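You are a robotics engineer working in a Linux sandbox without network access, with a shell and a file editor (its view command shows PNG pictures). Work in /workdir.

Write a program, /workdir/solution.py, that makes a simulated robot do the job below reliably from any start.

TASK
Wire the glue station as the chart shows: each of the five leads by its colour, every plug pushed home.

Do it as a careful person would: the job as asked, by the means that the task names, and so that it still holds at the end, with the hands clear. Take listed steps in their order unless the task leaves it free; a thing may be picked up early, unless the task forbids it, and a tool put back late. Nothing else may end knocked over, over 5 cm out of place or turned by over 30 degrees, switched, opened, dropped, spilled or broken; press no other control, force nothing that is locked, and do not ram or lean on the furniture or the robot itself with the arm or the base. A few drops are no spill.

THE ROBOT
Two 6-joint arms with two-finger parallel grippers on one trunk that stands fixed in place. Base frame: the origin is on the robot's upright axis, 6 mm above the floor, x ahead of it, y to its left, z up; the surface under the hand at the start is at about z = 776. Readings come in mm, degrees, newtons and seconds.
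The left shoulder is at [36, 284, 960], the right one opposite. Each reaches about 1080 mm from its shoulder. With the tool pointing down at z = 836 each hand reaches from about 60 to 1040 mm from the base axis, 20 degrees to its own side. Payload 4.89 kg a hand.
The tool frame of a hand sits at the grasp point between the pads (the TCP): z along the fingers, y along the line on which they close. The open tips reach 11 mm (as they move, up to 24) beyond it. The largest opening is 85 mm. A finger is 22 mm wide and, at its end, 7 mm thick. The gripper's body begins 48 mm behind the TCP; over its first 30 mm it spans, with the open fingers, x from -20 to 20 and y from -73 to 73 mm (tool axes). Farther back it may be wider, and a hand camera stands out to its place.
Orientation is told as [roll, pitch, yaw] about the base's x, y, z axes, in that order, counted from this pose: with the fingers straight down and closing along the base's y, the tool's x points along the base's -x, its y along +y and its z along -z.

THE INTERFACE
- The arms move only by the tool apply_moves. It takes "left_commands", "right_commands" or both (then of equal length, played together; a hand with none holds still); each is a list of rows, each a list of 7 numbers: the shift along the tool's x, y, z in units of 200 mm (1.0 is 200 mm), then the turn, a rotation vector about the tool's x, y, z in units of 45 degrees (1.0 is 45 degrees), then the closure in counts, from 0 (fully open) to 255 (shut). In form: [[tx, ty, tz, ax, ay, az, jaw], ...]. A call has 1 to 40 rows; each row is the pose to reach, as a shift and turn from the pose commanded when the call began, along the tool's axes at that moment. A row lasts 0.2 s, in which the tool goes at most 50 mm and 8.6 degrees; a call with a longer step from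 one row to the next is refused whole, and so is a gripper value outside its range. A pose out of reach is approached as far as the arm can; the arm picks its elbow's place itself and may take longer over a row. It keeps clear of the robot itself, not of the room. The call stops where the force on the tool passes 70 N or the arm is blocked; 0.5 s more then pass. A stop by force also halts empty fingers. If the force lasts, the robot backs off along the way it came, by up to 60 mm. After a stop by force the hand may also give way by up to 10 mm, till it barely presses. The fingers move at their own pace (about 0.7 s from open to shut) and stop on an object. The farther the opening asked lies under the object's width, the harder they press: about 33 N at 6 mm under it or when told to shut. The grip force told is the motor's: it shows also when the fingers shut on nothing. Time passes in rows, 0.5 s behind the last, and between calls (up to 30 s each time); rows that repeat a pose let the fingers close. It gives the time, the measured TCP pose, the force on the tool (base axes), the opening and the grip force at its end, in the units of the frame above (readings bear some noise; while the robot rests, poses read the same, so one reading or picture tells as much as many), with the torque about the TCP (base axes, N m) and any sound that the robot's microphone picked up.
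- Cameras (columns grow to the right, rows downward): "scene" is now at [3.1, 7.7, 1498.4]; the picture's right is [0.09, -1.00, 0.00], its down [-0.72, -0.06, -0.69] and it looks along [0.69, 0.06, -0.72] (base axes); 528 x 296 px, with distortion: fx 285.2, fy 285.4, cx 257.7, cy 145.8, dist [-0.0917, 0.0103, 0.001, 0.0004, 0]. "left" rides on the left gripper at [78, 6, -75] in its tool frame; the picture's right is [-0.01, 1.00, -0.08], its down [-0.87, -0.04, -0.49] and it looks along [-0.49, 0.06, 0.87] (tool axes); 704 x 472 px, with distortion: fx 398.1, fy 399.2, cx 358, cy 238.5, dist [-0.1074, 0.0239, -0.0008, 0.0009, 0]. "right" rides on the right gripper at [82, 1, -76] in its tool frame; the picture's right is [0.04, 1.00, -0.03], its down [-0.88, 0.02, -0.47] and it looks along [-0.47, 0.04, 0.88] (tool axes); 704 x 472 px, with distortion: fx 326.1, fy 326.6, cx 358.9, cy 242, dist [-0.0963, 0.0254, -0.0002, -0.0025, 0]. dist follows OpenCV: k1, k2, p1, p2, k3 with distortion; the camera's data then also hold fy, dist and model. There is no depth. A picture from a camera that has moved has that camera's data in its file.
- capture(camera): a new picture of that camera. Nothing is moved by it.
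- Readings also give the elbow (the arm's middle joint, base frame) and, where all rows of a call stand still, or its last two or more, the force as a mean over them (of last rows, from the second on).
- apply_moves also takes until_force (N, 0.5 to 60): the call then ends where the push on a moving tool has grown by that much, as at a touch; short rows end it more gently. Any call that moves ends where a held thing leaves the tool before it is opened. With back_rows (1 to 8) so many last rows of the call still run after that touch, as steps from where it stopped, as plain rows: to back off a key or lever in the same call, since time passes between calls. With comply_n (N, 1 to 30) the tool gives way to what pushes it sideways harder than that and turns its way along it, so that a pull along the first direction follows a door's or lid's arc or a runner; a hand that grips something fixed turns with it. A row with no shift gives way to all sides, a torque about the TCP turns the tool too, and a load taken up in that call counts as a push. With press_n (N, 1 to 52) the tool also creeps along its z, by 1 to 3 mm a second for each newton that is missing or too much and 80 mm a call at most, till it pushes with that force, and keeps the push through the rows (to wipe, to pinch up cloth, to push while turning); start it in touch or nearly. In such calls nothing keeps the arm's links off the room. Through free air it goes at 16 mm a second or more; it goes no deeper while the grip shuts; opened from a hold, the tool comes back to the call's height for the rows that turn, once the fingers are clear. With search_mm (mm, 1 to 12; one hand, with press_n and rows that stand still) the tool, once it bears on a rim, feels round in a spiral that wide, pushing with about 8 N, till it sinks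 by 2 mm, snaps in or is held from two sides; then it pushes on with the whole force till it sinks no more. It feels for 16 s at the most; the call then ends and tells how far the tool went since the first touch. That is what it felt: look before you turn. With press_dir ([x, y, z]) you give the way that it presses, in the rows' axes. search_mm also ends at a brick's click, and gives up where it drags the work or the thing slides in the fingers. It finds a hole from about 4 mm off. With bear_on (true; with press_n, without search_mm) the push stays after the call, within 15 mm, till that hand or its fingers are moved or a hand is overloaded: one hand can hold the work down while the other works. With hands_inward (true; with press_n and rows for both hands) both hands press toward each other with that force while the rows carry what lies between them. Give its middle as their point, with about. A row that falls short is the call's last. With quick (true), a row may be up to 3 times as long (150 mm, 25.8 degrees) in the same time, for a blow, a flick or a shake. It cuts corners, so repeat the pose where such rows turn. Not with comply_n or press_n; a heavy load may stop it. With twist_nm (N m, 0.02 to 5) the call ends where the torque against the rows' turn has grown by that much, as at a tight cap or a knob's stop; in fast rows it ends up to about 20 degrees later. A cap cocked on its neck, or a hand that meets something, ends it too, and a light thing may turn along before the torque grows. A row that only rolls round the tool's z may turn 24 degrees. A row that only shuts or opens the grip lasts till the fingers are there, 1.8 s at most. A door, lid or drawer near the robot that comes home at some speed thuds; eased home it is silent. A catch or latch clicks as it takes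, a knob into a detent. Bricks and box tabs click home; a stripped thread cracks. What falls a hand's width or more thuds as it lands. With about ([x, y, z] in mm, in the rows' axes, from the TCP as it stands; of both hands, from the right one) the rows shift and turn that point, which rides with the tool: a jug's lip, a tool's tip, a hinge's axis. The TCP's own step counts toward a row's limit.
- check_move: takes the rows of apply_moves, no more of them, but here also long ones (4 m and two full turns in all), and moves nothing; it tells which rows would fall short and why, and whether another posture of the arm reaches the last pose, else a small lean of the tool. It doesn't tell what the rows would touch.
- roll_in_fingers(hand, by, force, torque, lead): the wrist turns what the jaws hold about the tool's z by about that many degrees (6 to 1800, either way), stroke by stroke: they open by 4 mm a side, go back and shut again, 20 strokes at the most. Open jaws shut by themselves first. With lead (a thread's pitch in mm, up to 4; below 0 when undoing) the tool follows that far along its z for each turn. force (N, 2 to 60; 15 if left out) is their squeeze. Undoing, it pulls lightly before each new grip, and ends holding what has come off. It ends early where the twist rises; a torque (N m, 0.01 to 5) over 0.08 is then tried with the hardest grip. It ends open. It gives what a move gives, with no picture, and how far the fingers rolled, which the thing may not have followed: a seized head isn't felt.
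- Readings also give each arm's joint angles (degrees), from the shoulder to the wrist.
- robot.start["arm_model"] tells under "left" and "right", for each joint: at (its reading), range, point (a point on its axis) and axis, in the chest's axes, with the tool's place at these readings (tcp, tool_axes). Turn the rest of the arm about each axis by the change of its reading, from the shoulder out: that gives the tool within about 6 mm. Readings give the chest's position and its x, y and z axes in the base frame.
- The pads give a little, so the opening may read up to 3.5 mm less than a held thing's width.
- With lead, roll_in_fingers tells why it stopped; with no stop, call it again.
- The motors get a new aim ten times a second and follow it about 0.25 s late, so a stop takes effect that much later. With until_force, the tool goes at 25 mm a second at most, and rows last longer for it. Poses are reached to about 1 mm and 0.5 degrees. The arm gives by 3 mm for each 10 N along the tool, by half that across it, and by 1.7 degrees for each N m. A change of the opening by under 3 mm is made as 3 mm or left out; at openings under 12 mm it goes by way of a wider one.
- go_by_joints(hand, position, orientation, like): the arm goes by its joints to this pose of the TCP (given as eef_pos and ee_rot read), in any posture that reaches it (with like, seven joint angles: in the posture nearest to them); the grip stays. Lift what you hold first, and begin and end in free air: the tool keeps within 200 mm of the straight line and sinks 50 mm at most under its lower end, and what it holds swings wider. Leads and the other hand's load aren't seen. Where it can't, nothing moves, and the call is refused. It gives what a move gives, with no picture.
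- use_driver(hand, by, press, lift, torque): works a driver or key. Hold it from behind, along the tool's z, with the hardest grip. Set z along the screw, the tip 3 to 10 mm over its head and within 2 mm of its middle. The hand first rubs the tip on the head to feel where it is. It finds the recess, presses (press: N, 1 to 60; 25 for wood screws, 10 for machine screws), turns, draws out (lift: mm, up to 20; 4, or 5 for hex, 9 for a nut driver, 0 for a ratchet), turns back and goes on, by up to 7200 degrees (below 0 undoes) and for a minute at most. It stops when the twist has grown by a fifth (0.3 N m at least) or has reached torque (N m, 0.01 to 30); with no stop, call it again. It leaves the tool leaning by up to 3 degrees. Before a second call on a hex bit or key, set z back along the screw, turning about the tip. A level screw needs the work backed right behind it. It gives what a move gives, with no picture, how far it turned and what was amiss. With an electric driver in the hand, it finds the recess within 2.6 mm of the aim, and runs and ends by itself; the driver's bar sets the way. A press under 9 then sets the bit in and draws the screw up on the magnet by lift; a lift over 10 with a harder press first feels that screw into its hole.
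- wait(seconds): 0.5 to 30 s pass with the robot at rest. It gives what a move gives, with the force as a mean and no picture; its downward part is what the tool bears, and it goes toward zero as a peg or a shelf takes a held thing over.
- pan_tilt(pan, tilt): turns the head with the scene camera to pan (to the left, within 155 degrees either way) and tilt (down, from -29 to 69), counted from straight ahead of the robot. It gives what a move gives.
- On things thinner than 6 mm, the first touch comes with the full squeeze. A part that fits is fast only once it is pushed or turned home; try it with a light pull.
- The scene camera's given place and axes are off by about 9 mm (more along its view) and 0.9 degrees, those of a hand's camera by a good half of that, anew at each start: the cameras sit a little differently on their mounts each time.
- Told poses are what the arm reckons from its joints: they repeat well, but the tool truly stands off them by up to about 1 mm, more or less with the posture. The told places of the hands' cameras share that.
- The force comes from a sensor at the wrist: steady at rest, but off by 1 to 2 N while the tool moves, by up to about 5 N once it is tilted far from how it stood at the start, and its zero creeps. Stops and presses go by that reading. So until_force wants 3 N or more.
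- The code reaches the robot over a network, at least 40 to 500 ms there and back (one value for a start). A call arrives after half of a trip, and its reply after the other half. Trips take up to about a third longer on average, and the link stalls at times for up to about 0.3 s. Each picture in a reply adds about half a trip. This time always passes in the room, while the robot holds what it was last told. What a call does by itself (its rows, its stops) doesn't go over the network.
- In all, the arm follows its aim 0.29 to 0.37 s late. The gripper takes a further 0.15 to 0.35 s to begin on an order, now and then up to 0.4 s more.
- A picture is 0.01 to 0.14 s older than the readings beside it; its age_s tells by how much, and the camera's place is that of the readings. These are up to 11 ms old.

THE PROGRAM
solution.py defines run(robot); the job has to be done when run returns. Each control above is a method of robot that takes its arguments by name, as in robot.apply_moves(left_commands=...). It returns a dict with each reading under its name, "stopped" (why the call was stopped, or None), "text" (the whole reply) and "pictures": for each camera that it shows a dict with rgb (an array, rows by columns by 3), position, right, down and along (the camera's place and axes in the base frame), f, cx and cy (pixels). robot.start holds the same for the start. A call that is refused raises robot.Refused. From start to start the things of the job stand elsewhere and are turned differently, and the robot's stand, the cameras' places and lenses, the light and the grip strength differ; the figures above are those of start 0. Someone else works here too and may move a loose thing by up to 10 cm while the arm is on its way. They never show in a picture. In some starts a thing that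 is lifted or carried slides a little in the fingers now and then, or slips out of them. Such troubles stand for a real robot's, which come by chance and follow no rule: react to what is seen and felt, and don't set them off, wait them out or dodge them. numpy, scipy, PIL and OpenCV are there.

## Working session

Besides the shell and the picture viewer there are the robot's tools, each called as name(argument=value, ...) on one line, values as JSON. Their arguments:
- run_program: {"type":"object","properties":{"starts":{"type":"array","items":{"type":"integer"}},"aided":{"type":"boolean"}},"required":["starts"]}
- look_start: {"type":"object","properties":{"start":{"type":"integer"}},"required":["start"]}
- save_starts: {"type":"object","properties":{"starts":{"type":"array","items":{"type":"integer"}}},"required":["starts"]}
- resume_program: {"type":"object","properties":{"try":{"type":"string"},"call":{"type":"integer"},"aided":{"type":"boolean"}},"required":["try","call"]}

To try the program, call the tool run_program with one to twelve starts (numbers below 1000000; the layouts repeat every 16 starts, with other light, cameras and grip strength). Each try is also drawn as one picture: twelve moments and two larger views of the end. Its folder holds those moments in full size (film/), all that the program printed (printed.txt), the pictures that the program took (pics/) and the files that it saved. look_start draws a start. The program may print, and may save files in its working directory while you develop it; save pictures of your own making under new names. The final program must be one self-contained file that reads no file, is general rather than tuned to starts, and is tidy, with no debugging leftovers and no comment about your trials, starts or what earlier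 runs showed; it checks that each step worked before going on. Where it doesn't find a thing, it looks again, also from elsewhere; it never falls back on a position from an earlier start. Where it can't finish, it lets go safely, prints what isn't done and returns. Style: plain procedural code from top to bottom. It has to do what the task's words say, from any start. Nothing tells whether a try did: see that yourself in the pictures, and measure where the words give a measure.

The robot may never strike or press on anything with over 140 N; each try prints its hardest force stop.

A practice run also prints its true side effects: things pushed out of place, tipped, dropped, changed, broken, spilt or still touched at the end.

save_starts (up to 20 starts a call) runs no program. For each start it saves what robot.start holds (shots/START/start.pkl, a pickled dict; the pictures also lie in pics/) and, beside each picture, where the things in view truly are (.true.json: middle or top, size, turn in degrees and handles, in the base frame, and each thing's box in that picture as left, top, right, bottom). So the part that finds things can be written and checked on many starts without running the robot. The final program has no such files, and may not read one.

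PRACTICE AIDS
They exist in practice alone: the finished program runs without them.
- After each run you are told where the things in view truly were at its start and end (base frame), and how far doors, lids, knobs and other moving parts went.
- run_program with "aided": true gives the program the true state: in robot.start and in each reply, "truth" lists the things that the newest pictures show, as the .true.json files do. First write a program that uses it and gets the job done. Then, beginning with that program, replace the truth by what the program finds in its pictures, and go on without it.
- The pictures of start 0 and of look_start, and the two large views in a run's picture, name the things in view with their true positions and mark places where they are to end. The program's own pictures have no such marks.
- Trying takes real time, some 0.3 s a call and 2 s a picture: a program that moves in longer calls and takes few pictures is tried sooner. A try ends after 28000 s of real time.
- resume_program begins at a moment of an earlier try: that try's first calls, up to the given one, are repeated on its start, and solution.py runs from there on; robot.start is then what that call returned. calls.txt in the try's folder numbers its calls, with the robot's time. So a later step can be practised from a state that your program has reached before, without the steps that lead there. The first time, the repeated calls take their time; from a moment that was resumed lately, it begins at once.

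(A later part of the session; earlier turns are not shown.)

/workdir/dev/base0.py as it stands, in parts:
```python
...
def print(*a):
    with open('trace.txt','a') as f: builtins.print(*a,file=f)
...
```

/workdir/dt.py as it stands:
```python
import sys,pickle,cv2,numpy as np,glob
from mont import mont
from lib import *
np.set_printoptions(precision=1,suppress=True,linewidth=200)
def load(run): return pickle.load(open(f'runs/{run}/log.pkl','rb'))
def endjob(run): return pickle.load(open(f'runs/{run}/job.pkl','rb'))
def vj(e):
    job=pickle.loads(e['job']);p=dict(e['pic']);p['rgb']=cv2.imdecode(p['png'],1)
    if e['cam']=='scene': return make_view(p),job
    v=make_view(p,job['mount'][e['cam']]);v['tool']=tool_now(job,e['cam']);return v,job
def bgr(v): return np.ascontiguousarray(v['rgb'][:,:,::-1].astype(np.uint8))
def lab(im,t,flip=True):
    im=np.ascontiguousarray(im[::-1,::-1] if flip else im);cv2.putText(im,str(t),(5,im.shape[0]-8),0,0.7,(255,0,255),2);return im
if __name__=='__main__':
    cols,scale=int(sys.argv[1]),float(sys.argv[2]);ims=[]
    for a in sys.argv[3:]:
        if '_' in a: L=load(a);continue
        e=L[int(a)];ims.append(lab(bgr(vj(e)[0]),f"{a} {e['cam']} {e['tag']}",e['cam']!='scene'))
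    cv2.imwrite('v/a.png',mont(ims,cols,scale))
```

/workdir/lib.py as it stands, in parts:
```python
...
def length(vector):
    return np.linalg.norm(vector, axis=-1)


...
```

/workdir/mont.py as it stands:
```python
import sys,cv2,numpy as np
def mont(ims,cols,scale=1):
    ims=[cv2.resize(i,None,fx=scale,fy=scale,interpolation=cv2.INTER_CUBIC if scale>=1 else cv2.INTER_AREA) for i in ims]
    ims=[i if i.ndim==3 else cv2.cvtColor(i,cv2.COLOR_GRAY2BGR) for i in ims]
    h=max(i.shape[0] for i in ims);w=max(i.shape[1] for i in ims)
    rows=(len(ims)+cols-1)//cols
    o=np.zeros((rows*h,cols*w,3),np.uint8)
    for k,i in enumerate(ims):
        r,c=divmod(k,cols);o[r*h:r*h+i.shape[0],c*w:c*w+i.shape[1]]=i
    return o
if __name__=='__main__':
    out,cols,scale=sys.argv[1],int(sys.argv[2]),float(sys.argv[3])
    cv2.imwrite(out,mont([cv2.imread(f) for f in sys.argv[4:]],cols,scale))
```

resume_program(try="013_start2", call=110, aided=true)

```text
start 2: the program ran to its end; ended at 218 s after 35 calls; force stops 0; side effects: none; picture: runs/014_start2/film.png
truly, at the start (base frame, mm): black lead middle [579.0, 205.0, 706.0]; black plug middle [547.0, 73.0, 710.0], turned -126.0 degrees; black plug middle [659.0, 67.0, 710.0], turned -154.0 degrees; yellow lead middle [748.0, -393.0, 707.0]; yellow plug middle [727.0, -258.0, 710.0], turned 52.0 degrees; yellow plug middle [761.0, -241.0, 710.0], turned 26.0 degrees; red lead middle [721.0, 14.0, 706.0]; red plug middle [709.0, -141.0, 710.0], turned 15.0 degrees; red plug middle [769.0, -137.0, 710.0], turned -42.0 degrees; blue lead middle [692.0, -299.0, 706.0]; blue plug middle [639.0, -149.0, 710.0], turned -96.0 degrees; blue plug middle [676.0, -140.0, 710.0], turned -66.0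 degrees; green lead middle [483.0, -480.0, 706.0]; green plug middle [470.0, -335.0, 710.0], turned -48.0 degrees; green plug middle [553.0, -346.0, 710.0], turned 14.0 degrees
truly, at the end (base frame, mm): black lead middle [577.0, 206.0, 706.0]; black plug middle [547.0, 73.0, 710.0], turned -129.0 degrees; black plug middle [655.0, 66.0, 710.0], turned 179.0 degrees; yellow lead middle [681.0, -138.0, 714.0]; yellow plug middle [799.0, 40.0, 742.0], turned -13.0 degrees; yellow plug middle [766.0, -241.0, 710.0], turned 166.0 degrees; red lead middle [586.0, 13.0, 710.0]; red plug middle [698.0, -138.0, 710.0], turned -140.0 degrees; red plug middle [623.0, -37.0, 711.0], turned -74.0 degrees; blue lead middle [686.0, -294.0, 708.0]; blue plug middle [637.0, -141.0, 710.0], turned -161.0 degrees; blue plug middle [674.0, -137.0, 710.0], turned 8.0 degrees; green lead middle [483.0, -480.0, 706.0]; green plug middle [470.0, -335.0, 710.0], turned -48.0 degrees; green plug middle [553.0, -346.0, 710.0], turned 14.0 degrees; wiring chart middle [1010.0, -140.0, 861.0], turned -102.0 degrees
```

```bash
cd /workdir && grep '^R' runs/014_start2/trace.txt
```

```text
R truth [-33.7   0.7   0.2] 90 148.0
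R body pos [-32.   -0.7  21.1] F [-5.6  2.3 -1.6] [0.3, -29.3, -5.8] 11.9 
R truth [-17.5  -0.6  -0.8] 89 154.0
R back pos [-56.3  -0.2  15.5] F [0.1 0.7 0.5] [0.1, -30.3, -6.3] 22.1 
R truth [-17.5  -0.6  -0.8] 89 159.0
R 8 pos [-56.4  -0.1  15.4] F [-0.4 -0.1  0.2] [0.0, -30.8, -6.2] 8.5 
R touch pos [-55.4  -0.1  15.5] F [-1.1 -0.4 -0.1] [0.0, -30.6, -6.2] 8.5 
R off pos [-56.9   0.   15.8] F [-0.1 -0.4  0.4] [0.0, -30.6, -6.2] 8.5 
R shut pos [-56.9   0.   15.7] F [-0.  -0.5  0.3] [0.0, -30.6, -6.1] 6.1 
R truth [-17.5  -0.6  -0.8] 90 -126.0
R s pos [-56.9   0.1  15.6] F [-6.2 -1.4  1.9] [-0.1, -30.6, -6.2] 6.1 
R s pos [-56.8   0.4  14.8] F [-13.7  -1.3   2.3] [-0.1, -30.3, -6.1] 6.1 
R s pos [-56.8   0.5  14.8] F [-19.2  -2.2   2.2] [-0.2, -30.0, -6.0] 6.1 
R s pos [-56.6   0.6  14.4] F [-25.6  -0.7   0.9] [-0.2, -29.7, -5.8] 6.1 
R s pos [-55.2   0.4  14. ] F [-27.5   0.1   0. ] [-0.2, -29.4, -5.8] 6.1 
R s pos [-55.1   0.5  14.1] F [-32.9  -0.5  -0.7] [-0.3, -29.1, -5.7] 6.1 
R s pos [-54.9   0.6  14.4] F [-40.   -1.2  -1.2] [-0.3, -28.6, -5.7] 6.1 
R s pos [-53.3   0.6  14.9] F [-43.1  -2.1  -0.9] [0.2, -28.4, -6.0] 6.5 
R s pos [-49.1  -0.5  16.4] F [-38.2  -0.6   0.5] [0.3, -28.7, -6.1] 6.5 snap
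R truth [-12.5  -0.1  -0.8] 90 -47.0
R truth [-12.5  -0.1  -0.8] 90 -13.0
```

resume_program(try="013_start3", call=374, aided=true)

```text
start 3: the program ran to its end; ended at 659 s after 39 calls; force stops 0; side effects: none; picture: runs/015_start3/film.png
truly, at the start (base frame, mm): black lead middle [637.0, 69.0, 768.0]; black plug middle [633.0, -98.0, 770.0], turned -104.0 degrees; black plug middle [682.0, -38.0, 770.0], turned 67.0 degrees; yellow lead middle [722.0, -419.0, 768.0]; yellow plug middle [697.0, -227.0, 770.0], turned -91.0 degrees; yellow plug middle [778.0, -317.0, 770.0], turned -142.0 degrees; red lead middle [789.0, 189.0, 767.0]; red plug middle [805.0, 7.0, 770.0], turned 16.0 degrees; red plug middle [827.0, 43.0, 770.0], turned -22.0 degrees; blue lead middle [727.0, -288.0, 767.0]; blue plug middle [777.0, -151.0, 770.0], turned -163.0 degrees; blue plug middle [819.0, -147.0, 770.0], turned 6.0 degrees; green lead middle [501.0, -412.0, 750.0]; green plug middle [559.0, -281.0, 770.0], turned -61.0 degrees; green plug middle [626.0, -299.0, 770.0], turned -53.0 degrees
truly, at the end (base frame, mm): black lead middle [637.0, 70.0, 768.0]; black plug middle [631.0, -95.0, 770.0], turned -85.0 degrees; black plug middle [682.0, -38.0, 770.0], turned 70.0 degrees; yellow lead middle [784.0, -76.0, 789.0]; yellow plug middle [882.0, 81.0, 802.0], turned -92.0 degrees; yellow plug middle [873.0, -56.0, 802.0], turned 60.0 degrees; red lead middle [736.0, 161.0, 767.0]; red plug middle [805.0, 7.0, 770.0], turned -136.0 degrees; red plug middle [741.0, -7.0, 770.0], turned -161.0 degrees; blue lead middle [752.0, -307.0, 788.0]; blue plug middle [856.0, -473.0, 803.0], turned 89.0 degrees; blue plug middle [877.0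, -142.0, 802.0], turned 87.0 degrees; green lead middle [603.0, -499.0, 774.0]; green plug middle [558.0, -279.0, 770.0], turned -48.0 degrees; green plug middle [838.0, -592.0, 801.0], turned -94.0 degrees; plain plastic bottle middle [1058.0, -448.0, 882.0], turned 74.0 degrees
```

```bash
cd /workdir && grep '^R' runs/015_start3/trace.txt
```

```text
R truth [-30.3   1.2  -0.4] 93 -93.0
R body pos [-31.   -0.1  20.7] F [-0.8 -0.3 -2.4] [0.0, -29.8, -3.8] 12.2 
R truth [-20.3   0.8  -0.4] 92 -94.0
R back pos [-56.   -0.3  16.1] F [1.  0.5 0.9] [-0.2, -30.4, -3.2] 21.7 
R truth [-20.3   0.8  -0.4] 92 -94.0
R 8 pos [-56.   -0.3  16.1] F [ 0.1  0.  -0.2] [-0.2, -30.4, -3.2] 7.2 
R touch pos [-55.5  -0.1  15.9] F [-0.9 -0.6 -0.3] [-0.2, -30.3, -3.2] 7.2 
R off pos [-57.6   0.5  15.7] F [-0.1 -0.4 -0.5] [-0.2, -30.4, -3.2] 7.2 
R shut pos [-57.5   0.7  15.6] F [0.1 0.9 0. ] [-0.1, -30.4, -3.1] 5.7 
R truth [-20.3   0.8  -0.4] 93 -95.0
R s pos [-57.5   0.6  15.8] F [-9.5  2.   1.6] [0.5, -30.1, -3.6] 5.7 
R s pos [-57.4   0.3  16. ] F [-16.8   2.9   3.9] [0.2, -29.8, -3.2] 5.7 
R s pos [-57.3  -0.4  15.7] F [-23.8   3.5   4.2] [0.2, -29.6, -3.2] 5.7 
R s pos [-57.   -0.7  15.6] F [-33.6   2.9   4.4] [0.2, -29.1, -3.3] 5.7 
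R s pos [-56.3  -0.7  14.2] F [-37.6  -0.5   3.3] [0.0, -29.0, -3.5] 5.7 
R s pos [-56.3  -0.6  14.2] F [-43.6   0.4   4.2] [0.0, -28.9, -3.5] 5.7 
R s pos [-56.1  -0.5  14.5] F [-52.8   0.1   3.9] [0.0, -28.4, -3.6] 5.7 
R truth [-19.2  -0.2  -1.4] 95 -93.0
R w pos [-53.7  -0.5  14.8] F [-43.3  -3.8   2.9] [-0.2, -28.4, -3.6] 5.7 
R w pos [-53.7  -0.7  14.9] F [-48.1   2.9   4. ] [0.1, -28.3, -3.5] 5.7 
R w pos [-53.6  -0.6  14.9] F [-45.5  -1.4   1.5] [0.0, -28.2, -3.6] 5.7 
R w pos [-53.6  -0.6  14.9] F [-49.6  -0.3   7.4] [-0.1, -28.2, -3.6] 5.7 
R w pos [-53.6  -0.6  14.9] F [-49.   -1.    3.9] [-0.1, -28.2, -3.6] 5.7 
R w pos [-53.6  -0.2  14.9] F [-47.2  -6.4   2.7] [-0.4, -28.2, -3.7] 5.7 
R w pos [-53.5  -0.6  15. ] F [-47.2   5.    3.8] [0.2, -28.2, -3.6] 5.7 
R w pos [-52.5  -0.2  15.3] F [-42.3  -0.5  -0.2] [0.0, -28.1, -3.6] 5.7 snap
R truth [-15.2   0.1  -1.4] 94 -94.0
```

```bash
cd /workdir && cat > lie.py <<'E'
from dt import *
import re
for r in sys.argv[1:]:
    L=load(r);pic=0;out=[]
    for l in open(f'runs/{r}/trace.txt'):
        m=re.search(r'pic (\d+) \w+ inspect',l)
        if m: pic=int(m[1])
        if l.startswith('measure_lie'):
            mid=np.array([float(x) for x in re.search(r'middle:\[(.*?)\]',l)[1].split()]);m=re.search(r'pitch:(\S+), raised:(-?[\d.]+)',l)
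            c=re.search(r'colour:(\w+)',l)[1]
            x=min([x for x in L[pic]['truth'] if x['name']==c+' plug'],key=lambda x:length(np.array(x['centre'])-mid))
            if abs(float(m[1]))>0 or x['tilt']!=90: out.append(f"{pic}{c[:3]} p{float(m[1]):.0f}/{float(m[2]):.0f} true {90-x['tilt']}/{x['centre'][2]-mid[2]:.0f}")
    print(r,' | '.join(out))
E
python lie.py $(ls runs | grep ^013); grep -n "" runs/013_start1/trace.txt | sed -n '/pic 86 /,/pic 88 /p' | cut -c1-230
```

```text
013_start0 35yel p7/0 true 5/2 | 41yel p0/0 true 3/0
013_start1 41yel p3/0 true 1/0 | 47blu p3/0 true 0/0 | 105bla p-4/2 true 0/0 | 113bla p-7/3 true 0/0 | 117bla p-9/5 true 0/0
013_start11 56blu p7/0 true 6/0 | 70red p3/0 true 3/0
013_start15 42yel p3/0 true 4/2 | 80red p0/0 true -16/7 | 89red p-11/5 true -14/6 | 93red p-15/7 true -18/7
013_start2 71red p-13/7 true 0/-0 | 102blu p5/0 true 6/-0
013_start3 57blu p4/0 true 5/-0 | 65blu p-11/5 true -13/6 | 73gre p3/0 true 0/-0 | 79gre p3/0 true 0/-0 | 93red p-0/0 true 1/-0
013_start5 41yel p-4/2 true 0/1 | 77red p3/0 true 0/1 | 83bla p5/0 true 6/2 | 91bla p3/0 true 4/1
508:  #380 pic 86 left overview
509:choose_grip (left) -> {cost:23.65, kind:body, point:[653.8 -20.7 697.5], yaw:-102.14, tilt:0, opening:29.84, back:-7, flip:0, draw:31.50}
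510:choose_grip (right) -> {cost:23.65, kind:body, point:[653.8 -20.7 697.6], yaw:-102.14, tilt:0, opening:29.84, back:-7, flip:0, draw:31.50}
511:PLUG black [652.8 -13.7 703.8] -82 1.08
512:  #381 t=634/713 travel left n=17 [656.1, 2.0, 840.5] [0.1, -2.9, -102.0] F [0.8, -1.0, -0.1] op 84.9  
513:  #382 pic 87 left inspect_plug
514:inspect_plug (left) -> ({..}, {colour:black, middle:[653.6 -16.2 703.8], yaw:-83.25, score:1.08, pitch:0.00, raised:0.00})
515:choose_grip (left) -> {cost:20.51, kind:body, point:[653.6 -16.2 697.5], yaw:-83.25, tilt:0, opening:21.00, back:0, flip:0, draw:31.50}
516:  #383 t=638/716 travel left n=7 [653.3, -16.4, 738.5] [0.0, -0.1, -83.1] F [0.0, -1.2, -0.3] op 21.2  
517:  #384 t=639/721 take left n=5 [653.0, -16.5, 731.7] [0.0, -0.1, -83.1] F [1.0, -0.7, -0.2] op 21.2  stopped in row 5 (left hand): the force on the tool changed by as much as w
518:  #385 t=640/723 nudge left n=1 [653.1, -16.6, 732.8] [0.0, -0.1, -83.1] F [1.3, -0.8, -0.6] op 21.2  
519:  #386 t=643/727 nudge left n=3 [653.3, -18.2, 733.8] [0.0, 0.1, -83.1] F [1.2, -1.4, -0.1] op 0.0  stopped in row 3 (left hand): the force on the tool passed its limit at 114
520:  #387 t=645/729 nudge left n=3 [653.5, -17.5, 733.8] [0.0, -0.1, -83.1] F [1.1, -0.9, 0.4] op 20.7  
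521:  #388 t=646/731 nudge left n=4 [653.5, -17.2, 798.7] [0.0, -0.1, -83.1] F [0.7, -1.1, -1.2] op 20.7  
522:  #389 t=649/732 nudge left n=3 [653.5, -17.3, 798.5] [0.0, -0.1, -83.1] F [0.8, -1.1, -1.1] op 85.1  
523:take (left) -> None
524:work_on (left, POWER) -> False
525:  #390 t=652/734 travel left n=14 [520.2, -11.8, 1076.0] [-0.3, -5.1, 3.4] F [0.7, -1.0, -0.9] op 85.1  
526:  #391 pic 88 left overview
```

```bash
cd /workdir && python dt.py 3 0.75 013_start1 86 87 89 93 105 117
```

```text
(no output)
```

View /workdir/v/a.png

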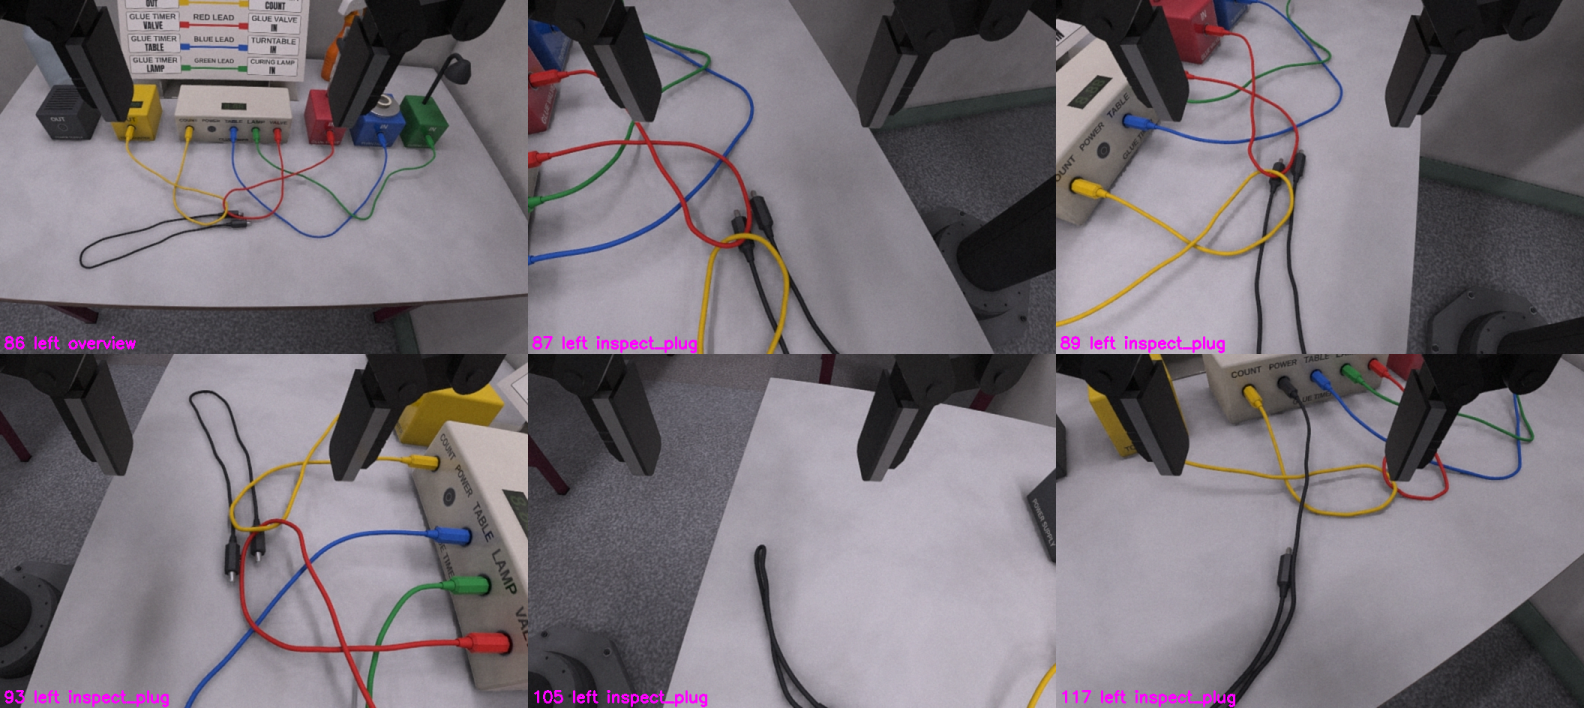

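```bash
cd /workdir; sed -n '/pic 50 /,/pic 58 /p' runs/013_start2/trace.txt | grep -v "^choose_grip (left)" | grep -v nudge | cut -c1-170; python dt.py 3 0.75 013_start2 50 52 54 56 57 58
```

```text
  #212 pic 50 right overview
choose_grip (right) -> {cost:23.00, kind:cable, point:[ 618.8 -204.   703.9], yaw:71.15, tilt:0, opening:17.00, back:64, flip:0, draw:0.00}
PLUG blue [ 639.  -143.7  710.2] 76 1.11
  #213 t=333/378 travel right n=13 [618.1, -204.0, 873.1] [-0.2, -3.1, 71.3] F [-0.3, -0.4, -0.2] op 85.3  
  #214 pic 51 right inspect_plug
inspect_plug (right) -> ({..}, {colour:blue, middle:[ 638.7 -141.8  710.2], yaw:74.56, score:1.25, pitch:0.00, raised:0.00})
choose_grip (right) -> {cost:23.00, kind:cable, point:[ 617.2 -201.8  703.9], yaw:74.56, tilt:0, opening:17.00, back:64, flip:0, draw:0.00}
  #215 t=336/380 travel right n=6 [618.1, -202.4, 744.6] [0.1, 0.0, 74.4] F [-0.1, -0.6, 0.0] op 16.7  
  #216 t=338/383 take right n=9 [618.3, -202.5, 728.3] [0.1, 0.0, 74.4] F [0.0, -0.5, -0.4] op 16.7  stopped in row 9 (right hand): the force on the tool changed by as mu
take (right) -> 25.20
  #219 t=344/397 carry right n=15 [493.3, -254.7, 746.0] [-0.2, 0.0, 39.1] F [-0.3, -0.5, 0.4] op 3.1  
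  #220 t=346/401 lay_down right n=6 [493.0, -254.7, 730.1] [-0.2, 0.0, 39.1] F [0.0, -0.5, 0.1] op 3.1  
lay_down (right, ([ 493.2 -254.9  728.4], 38.96, 0)) -> None
work_on (right, turntable) -> False
  #224 t=353/407 travel right n=10 [472.8, -124.9, 1077.7] [0.0, -4.9, -6.2] F [-0.5, 0.5, -0.2] op 85.3  
  #225 pic 52 right overview
choose_grip (right) -> {cost:27.17, kind:cable, point:[ 470.9 -294.6  703.9], yaw:63.72, tilt:0, opening:17.00, back:112, flip:0, draw:0.00}
PLUG blue [ 549.1 -220.4  710.2] 39 1.21
  #226 t=358/411 travel right n=12 [488.8, -295.1, 895.0] [0.1, -3.2, 63.5] F [0.2, -0.5, -0.1] op 85.3  
  #227 pic 53 right inspect_plug
inspect_plug (right) -> ({..}, {colour:blue, middle:[ 549.1 -219.4  710.2], yaw:38.29, score:1.27, pitch:0.00, raised:0.00})
choose_grip (right) -> {cost:39.69, kind:body, point:[ 554.6 -215.   703.9], yaw:-1.71, tilt:0, opening:43.43, back:-7, flip:0, draw:52.00}
  #228 t=362/415 travel right n=13 [554.9, -214.6, 743.0] [0.0, -0.1, -1.7] F [-0.4, -0.4, 0.2] op 43.2  
  #229 t=364/417 take right n=5 [554.9, -214.6, 733.1] [0.1, -0.1, -1.7] F [0.3, 0.1, 1.2] op 43.5  stopped in row 5 (right hand): the force on the tool changed by as muc
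take (right) -> None
work_on (right, turntable) -> False
  #235 t=375/429 travel right n=10 [473.1, -123.5, 1076.7] [-0.1, -4.7, -5.9] F [0.0, -0.1, -0.1] op 85.3  
  #236 pic 54 right overview
choose_grip (right) -> {cost:30.33, kind:body, point:[ 526.4 -212.1  703.9], yaw:-5.25, tilt:0, opening:43.43, back:7, flip:0, draw:52.00}
PLUG blue [ 532.1 -208.1  710.2] 35 1.25
  #237 t=379/432 travel right n=9 [510.1, -207.2, 848.0] [0.0, -2.9, -5.4] F [0.2, -0.9, 0.0] op 85.3  
  #238 pic 55 right inspect_plug
inspect_plug (right) -> ({..}, {colour:blue, middle:[ 532.1 -207.6  710.2], yaw:34.45, score:1.28, pitch:0.00, raised:0.00})
choose_grip (right) -> {cost:29.76, kind:body, point:[ 526.3 -211.6  703.9], yaw:-5.55, tilt:0, opening:43.43, back:7, flip:0, draw:52.00}
  #239 t=382/435 travel right n=5 [526.3, -210.6, 743.1] [-0.1, -0.2, -5.4] F [0.2, -0.3, -0.2] op 43.5  
  #240 t=384/437 take right n=5 [526.1, -211.2, 730.8] [-0.2, -0.2, -5.4] F [0.1, -0.7, 1.6] op 43.5  
  #242 t=387/446 take right n=6 [474.8, -206.9, 732.4] [0.1, -0.1, -5.6] F [1.0, -0.6, -0.2] op 20.7  
take (right) -> 26.90
  #243 t=391/455 carry right n=13 [511.6, -169.5, 746.3] [0.3, -0.1, 23.8] F [-0.2, -0.1, -0.4] op 20.4  
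  #244 t=393/459 lay_down right n=6 [511.6, -169.1, 731.6] [0.3, -0.1, 23.8] F [0.2, 0.2, 0.9] op 20.4  stopped in row 6 (right hand): the held thing left the tool; the c
lay_down (right, ([ 511.5 -169.6  728.4], 23.96, 0)) -> None
work_on (right, TABLE) -> False
  #248 t=400/466 travel right n=9 [472.1, -124.5, 1077.3] [0.0, -5.1, -6.1] F [-0.8, -0.3, -0.2] op 85.3  
  #249 pic 56 right overview
choose_grip (right) -> {cost:18.69, kind:body, point:[ 549.3 -159.9  703.9], yaw:26.33, tilt:0, opening:21.00, back:-7, flip:0, draw:0.00}
PLUG blue [ 543.  -163.   710.2] 26 1.26
  #250 t=403/470 travel right n=9 [530.5, -167.9, 842.0] [0.1, -3.1, 26.2] F [0.2, -0.2, -0.2] op 85.3  
  #251 pic 57 right inspect_plug
inspect_plug (right) -> ({..}, {colour:blue, middle:[ 542.8 -163.1  710.2], yaw:27.26, score:1.34, pitch:0.00, raised:0.00})
choose_grip (right) -> {cost:19.01, kind:body, point:[ 549.  -159.9  703.9], yaw:27.26, tilt:0, opening:21.00, back:-7, flip:0, draw:52.00}
  #252 t=406/472 travel right n=5 [549.1, -160.0, 745.0] [-0.2, -0.1, 27.3] F [0.0, 0.0, -0.3] op 21.8  
  #253 t=408/474 take right n=5 [549.6, -160.0, 735.9] [-0.2, -0.1, 27.2] F [0.5, -0.3, 0.3] op 21.8  stopped in row 5 (right hand): the force on the tool changed by as m
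  #256 t=412/484 take right n=6 [503.2, -184.1, 738.8] [0.1, 0.1, 27.3] F [0.3, 0.3, -0.6] op 9.2  
take (right) -> 32.92
  #257 t=416/491 carry right n=12 [565.0, -198.4, 746.6] [-0.1, -0.2, 24.1] F [0.3, -0.4, 0.4] op 9.2 HEARD thud 
  #258 t=417/495 lay_down right n=6 [565.5, -198.4, 737.4] [-0.1, -0.2, 24.1] F [-0.2, 0.3, 0.3] op 9.2  stopped in row 6 (right hand): the force on the tool changed by a
lay_down (right, ([ 565.9 -198.5  728.4], 23.96, 0)) -> None
work_on (right, turntable) -> False
  #262 t=425/508 travel right n=10 [472.4, -124.0, 1077.4] [0.0, -5.0, -6.3] F [-0.1, -0.3, -0.6] op 85.3  
  #263 pic 58 right overview
```

View /workdir/v/a.png

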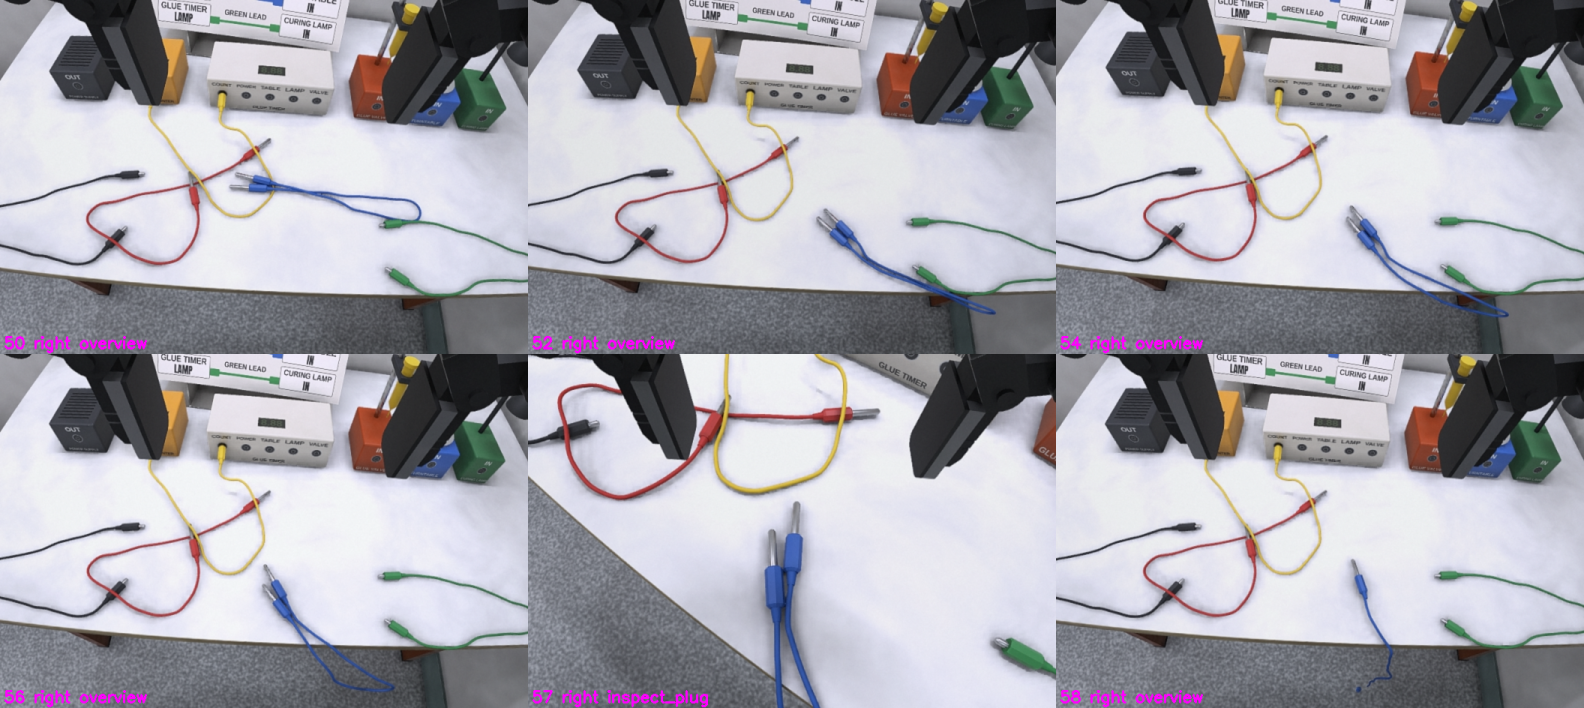

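```bash
cd /workdir && sed -n '/pic 117 /,/pic 120 /p' runs/013_start1/trace.txt | grep -v "^choose_grip" | cut -c1-190 | sed -n '8,16p'; grep -c thud runs/013_start5/trace.txt; python dt.py 3 0.75 013_start5 32 52 76 82 88 96 100 101 013_start1 120
```

```text
  #518 t=910/1020 travel left n=9 [614.9, 143.9, 741.0] [0.2, -39.4, -29.7] F [1.1, -2.7, -2.2] op 21.6  
  #519 t=912/1023 take left n=9 [614.5, 144.1, 723.3] [0.1, -39.3, -29.7] F [1.5, -3.0, -1.7] op 21.6  stopped in row 9 (left hand): the force on the tool changed by as much as w
  #520 t=913/1024 nudge left n=1 [614.4, 144.0, 724.1] [0.2, -39.3, -29.7] F [0.8, -3.4, -2.8] op 21.6  
  #521 t=915/1026 nudge left n=3 [615.4, 143.8, 724.2] [0.2, -39.3, -29.7] F [0.6, -3.6, -2.2] op 12.4  
take (left) -> 26.62
  #522 t=919/1037 carry left n=20 [723.1, 297.3, 786.2] [-5.4, -30.8, 0.0] F [7.1, -26.3, -5.4] op 12.4  stopped in row 15 (left hand): the force on the tool passed its limit at 80
plug_in (left, black, power supply, 20.45) -> False
  #523 t=923/1046 carry left n=13 [655.2, 179.0, 739.6] [1.5, -38.8, -26.9] F [0.7, -2.7, -2.3] op 12.4  
  #524 t=925/1051 lay_down left n=6 [655.2, 176.5, 724.5] [0.9, -39.1, -26.6] F [0.7, -3.1, -1.0] op 12.4  
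0
```

View /workdir/v/a.png

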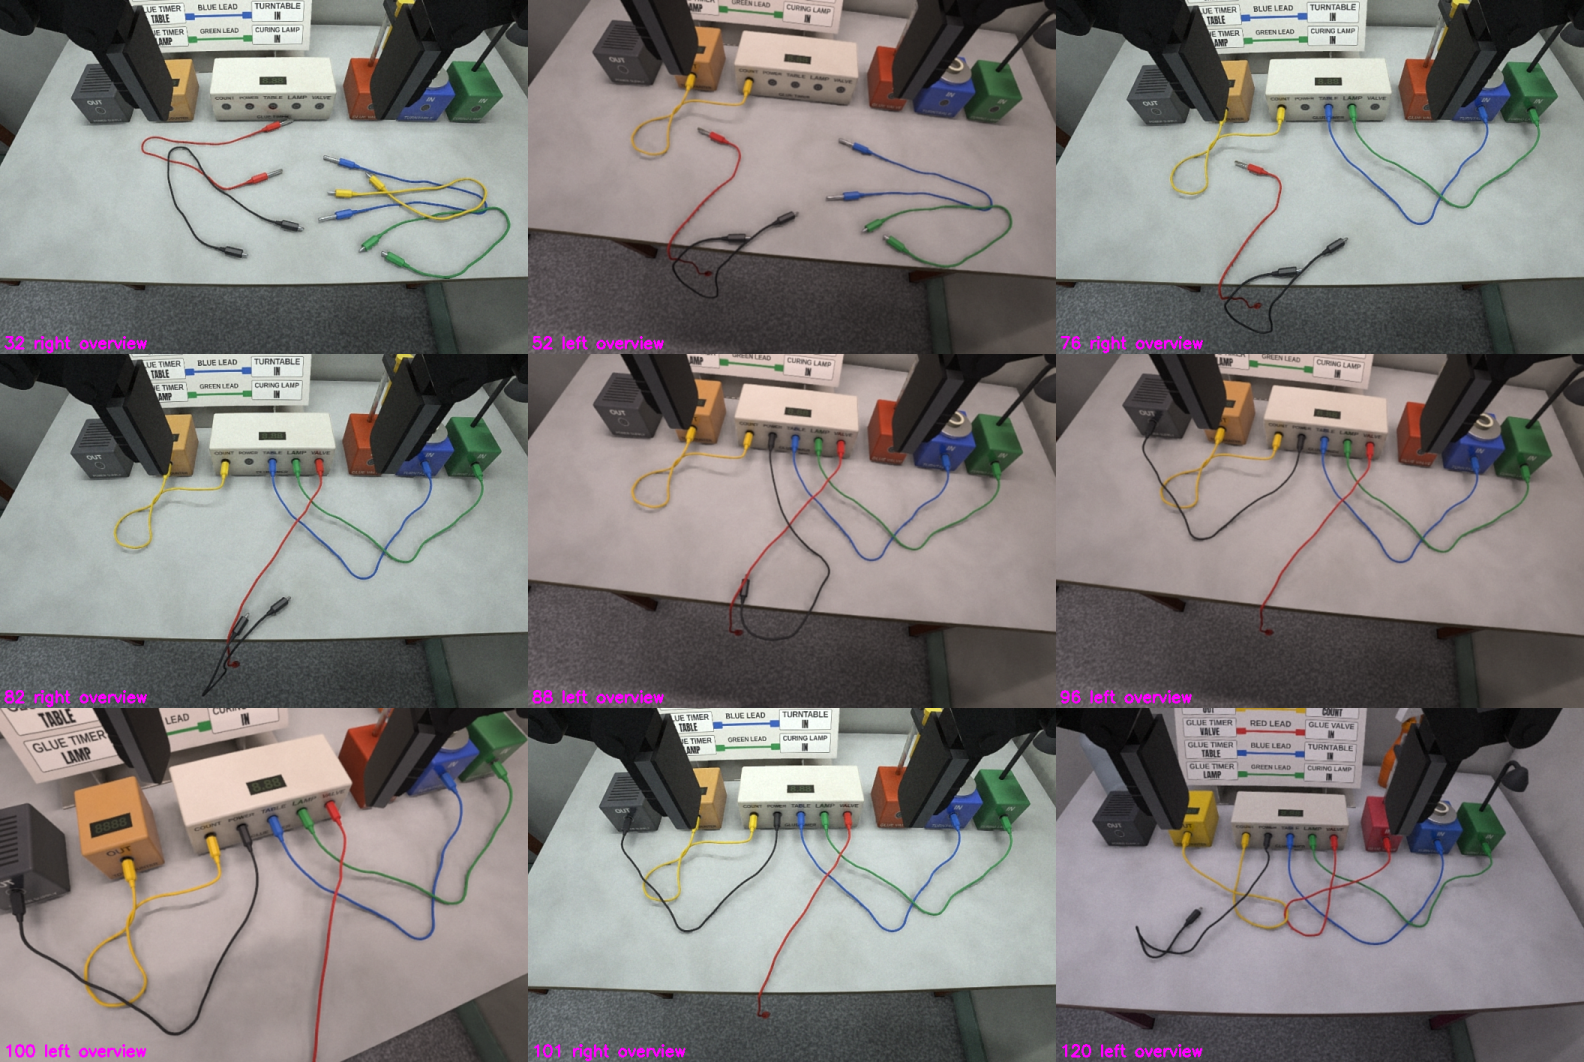

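```bash
cd /workdir
sed -n '/pic 32 /,/pic 34 /p' runs/013_start5/trace.txt | cut -c1-190; python - <<'E'
from dt import *
L=load('013_start5')
for i in (32,33,34,40,44,46,52):
    print(i,[(x['name'][:3],x['centre']) for x in L[i]['truth'] if x['name'] in('red plug','black plug')])
E
```

```text
  #82 pic 32 right overview
choose_grip (left) -> {cost:27.00, kind:cable, point:[733.9 104.1 704. ], yaw:-62.91, tilt:20, opening:17.00, back:88, flip:0, draw:0.00}
choose_grip (right) -> {cost:27.00, kind:cable, point:[733.9 104.1 703.9], yaw:-62.91, tilt:20, opening:17.00, back:88, flip:0, draw:0.00}
PLUG red [776.6  27.4 710.2] -63 1.36
  #83 t=169/141 park right n=10 [378.3, -339.0, 1120.1] [0.0, -12.3, 29.7] F [0.2, 0.6, 0.2] op 85.3  
  #84 t=174/143 travel left n=14 [734.8, 99.4, 885.9] [0.1, -3.1, -63.1] F [-0.1, -0.1, 0.3] op 85.3  
  #85 pic 33 left inspect_plug
inspect_plug (left) -> ({..}, {colour:red, middle:[775.1  26.6 710.3], yaw:-61.72, score:1.39, pitch:0.00, raised:0.00})
choose_grip (left) -> {cost:28.00, kind:cable, point:[730.6 116.  704. ], yaw:-66.72, tilt:20, opening:17.00, back:100, flip:0, draw:0.00}
  #86 t=178/146 travel left n=7 [726.6, 122.4, 747.9] [0.0, -20.0, -66.9] F [-1.5, 1.0, 0.4] op 17.2  
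  #87 t=181/149 take left n=9 [727.2, 123.4, 730.4] [0.0, -20.0, -66.8] F [-1.0, 0.9, 0.6] op 17.2  stopped in row 9 (left hand): the force on the tool changed by as much as w
  #88 t=182/149 nudge left n=1 [727.1, 123.4, 731.6] [0.0, -20.0, -66.8] F [-1.2, 1.2, 0.4] op 17.2  
  #89 t=185/153 nudge left n=3 [727.1, 123.4, 731.8] [0.0, -20.0, -66.8] F [-1.4, 0.9, 0.8] op 0.0  
  #90 t=187/157 nudge left n=3 [727.0, 123.4, 731.9] [0.0, -20.0, -66.8] F [-1.4, 0.8, 0.9] op 20.8  
  #91 t=189/160 nudge left n=4 [718.1, 143.0, 791.6] [0.0, -20.0, -66.8] F [-1.2, 1.0, -0.4] op 20.8  
  #92 t=191/164 nudge left n=3 [718.2, 142.9, 791.7] [0.0, -20.0, -66.8] F [-1.1, 1.1, -0.2] op 85.3  
take (left) -> None
work_on (left, VALVE) -> False
  #93 t=195/172 travel left n=13 [472.1, 1.1, 1076.2] [0.0, -5.2, 4.6] F [0.2, 0.8, -0.2] op 85.3  
  #94 pic 34 left overview
32 [('bla', [514.0, 76.0, 711.0]), ('bla', [566.0, -12.0, 711.0]), ('red', [658.0, 36.0, 711.0]), ('red', [779.0, 20.0, 711.0])]
33 [('bla', [514.0, 76.0, 711.0]), ('bla', [566.0, -12.0, 711.0]), ('red', [658.0, 36.0, 711.0]), ('red', [779.0, 20.0, 711.0])]
34 [('bla', [503.0, 76.0, 711.0]), ('bla', [556.0, -12.0, 711.0]), ('red', [541.0, 64.0, 713.0]), ('red', [492.0, 42.0, 955.0])]
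40 [('bla', [484.0, 74.0, 711.0]), ('bla', [531.0, 2.0, 712.0]), ('red', [383.0, 395.0, 658.0]), ('red', [411.0, 356.0, 997.0])]
44 [('bla', [484.0, 74.0, 711.0]), ('bla', [531.0, 2.0, 712.0]), ('red', [448.0, 177.0, 407.0]), ('red', [674.0, 167.0, 711.0])]
46 [('bla', [484.0, 74.0, 711.0]), ('bla', [531.0, 2.0, 712.0]), ('red', [450.0, 181.0, 405.0]), ('red', [668.0, 169.0, 711.0])]
52 [('bla', [484.0, 74.0, 711.0]), ('bla', [531.0, 2.0, 712.0]), ('red', [450.0, 181.0, 405.0]), ('red', [668.0, 169.0, 711.0])]
```

```bash
cd /workdir && python dt.py 2 0.9 013_start5 33 34 41 42; grep -h -B6 "^take (.*) -> None" runs/013*/trace.txt | grep -E "nudge.*n=3.* op 0\.[0-9]" | cut -c1-120 | head -12
```

```text
  #289 t=481/499 nudge left n=3 [734.2, 138.1, 733.6] [0.0, -0.1, -39.5] F [-2.2, -0.3, 14.3] op 0.0  
  #386 t=643/727 nudge left n=3 [653.3, -18.2, 733.8] [0.0, 0.1, -83.1] F [1.2, -1.4, -0.1] op 0.0  stopped in row 3 (le
  #75 t=109/103 nudge right n=3 [748.5, -164.8, 820.7] [-0.2, -30.3, 34.0] F [-3.3, -1.9, 12.6] op 0.0  
  #231 t=367/421 nudge right n=3 [555.2, -215.3, 740.3] [0.0, -0.2, -1.6] F [-1.6, -2.9, 9.7] op 0.0  
  #89 t=185/153 nudge left n=3 [727.1, 123.4, 731.8] [0.0, -20.0, -66.8] F [-1.4, 0.9, 0.8] op 0.0  
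  #538 t=1049/1248 nudge right n=3 [697.6, -49.9, 729.5] [0.3, 0.2, -24.2] F [0.5, 0.3, 0.4] op 0.5  
```

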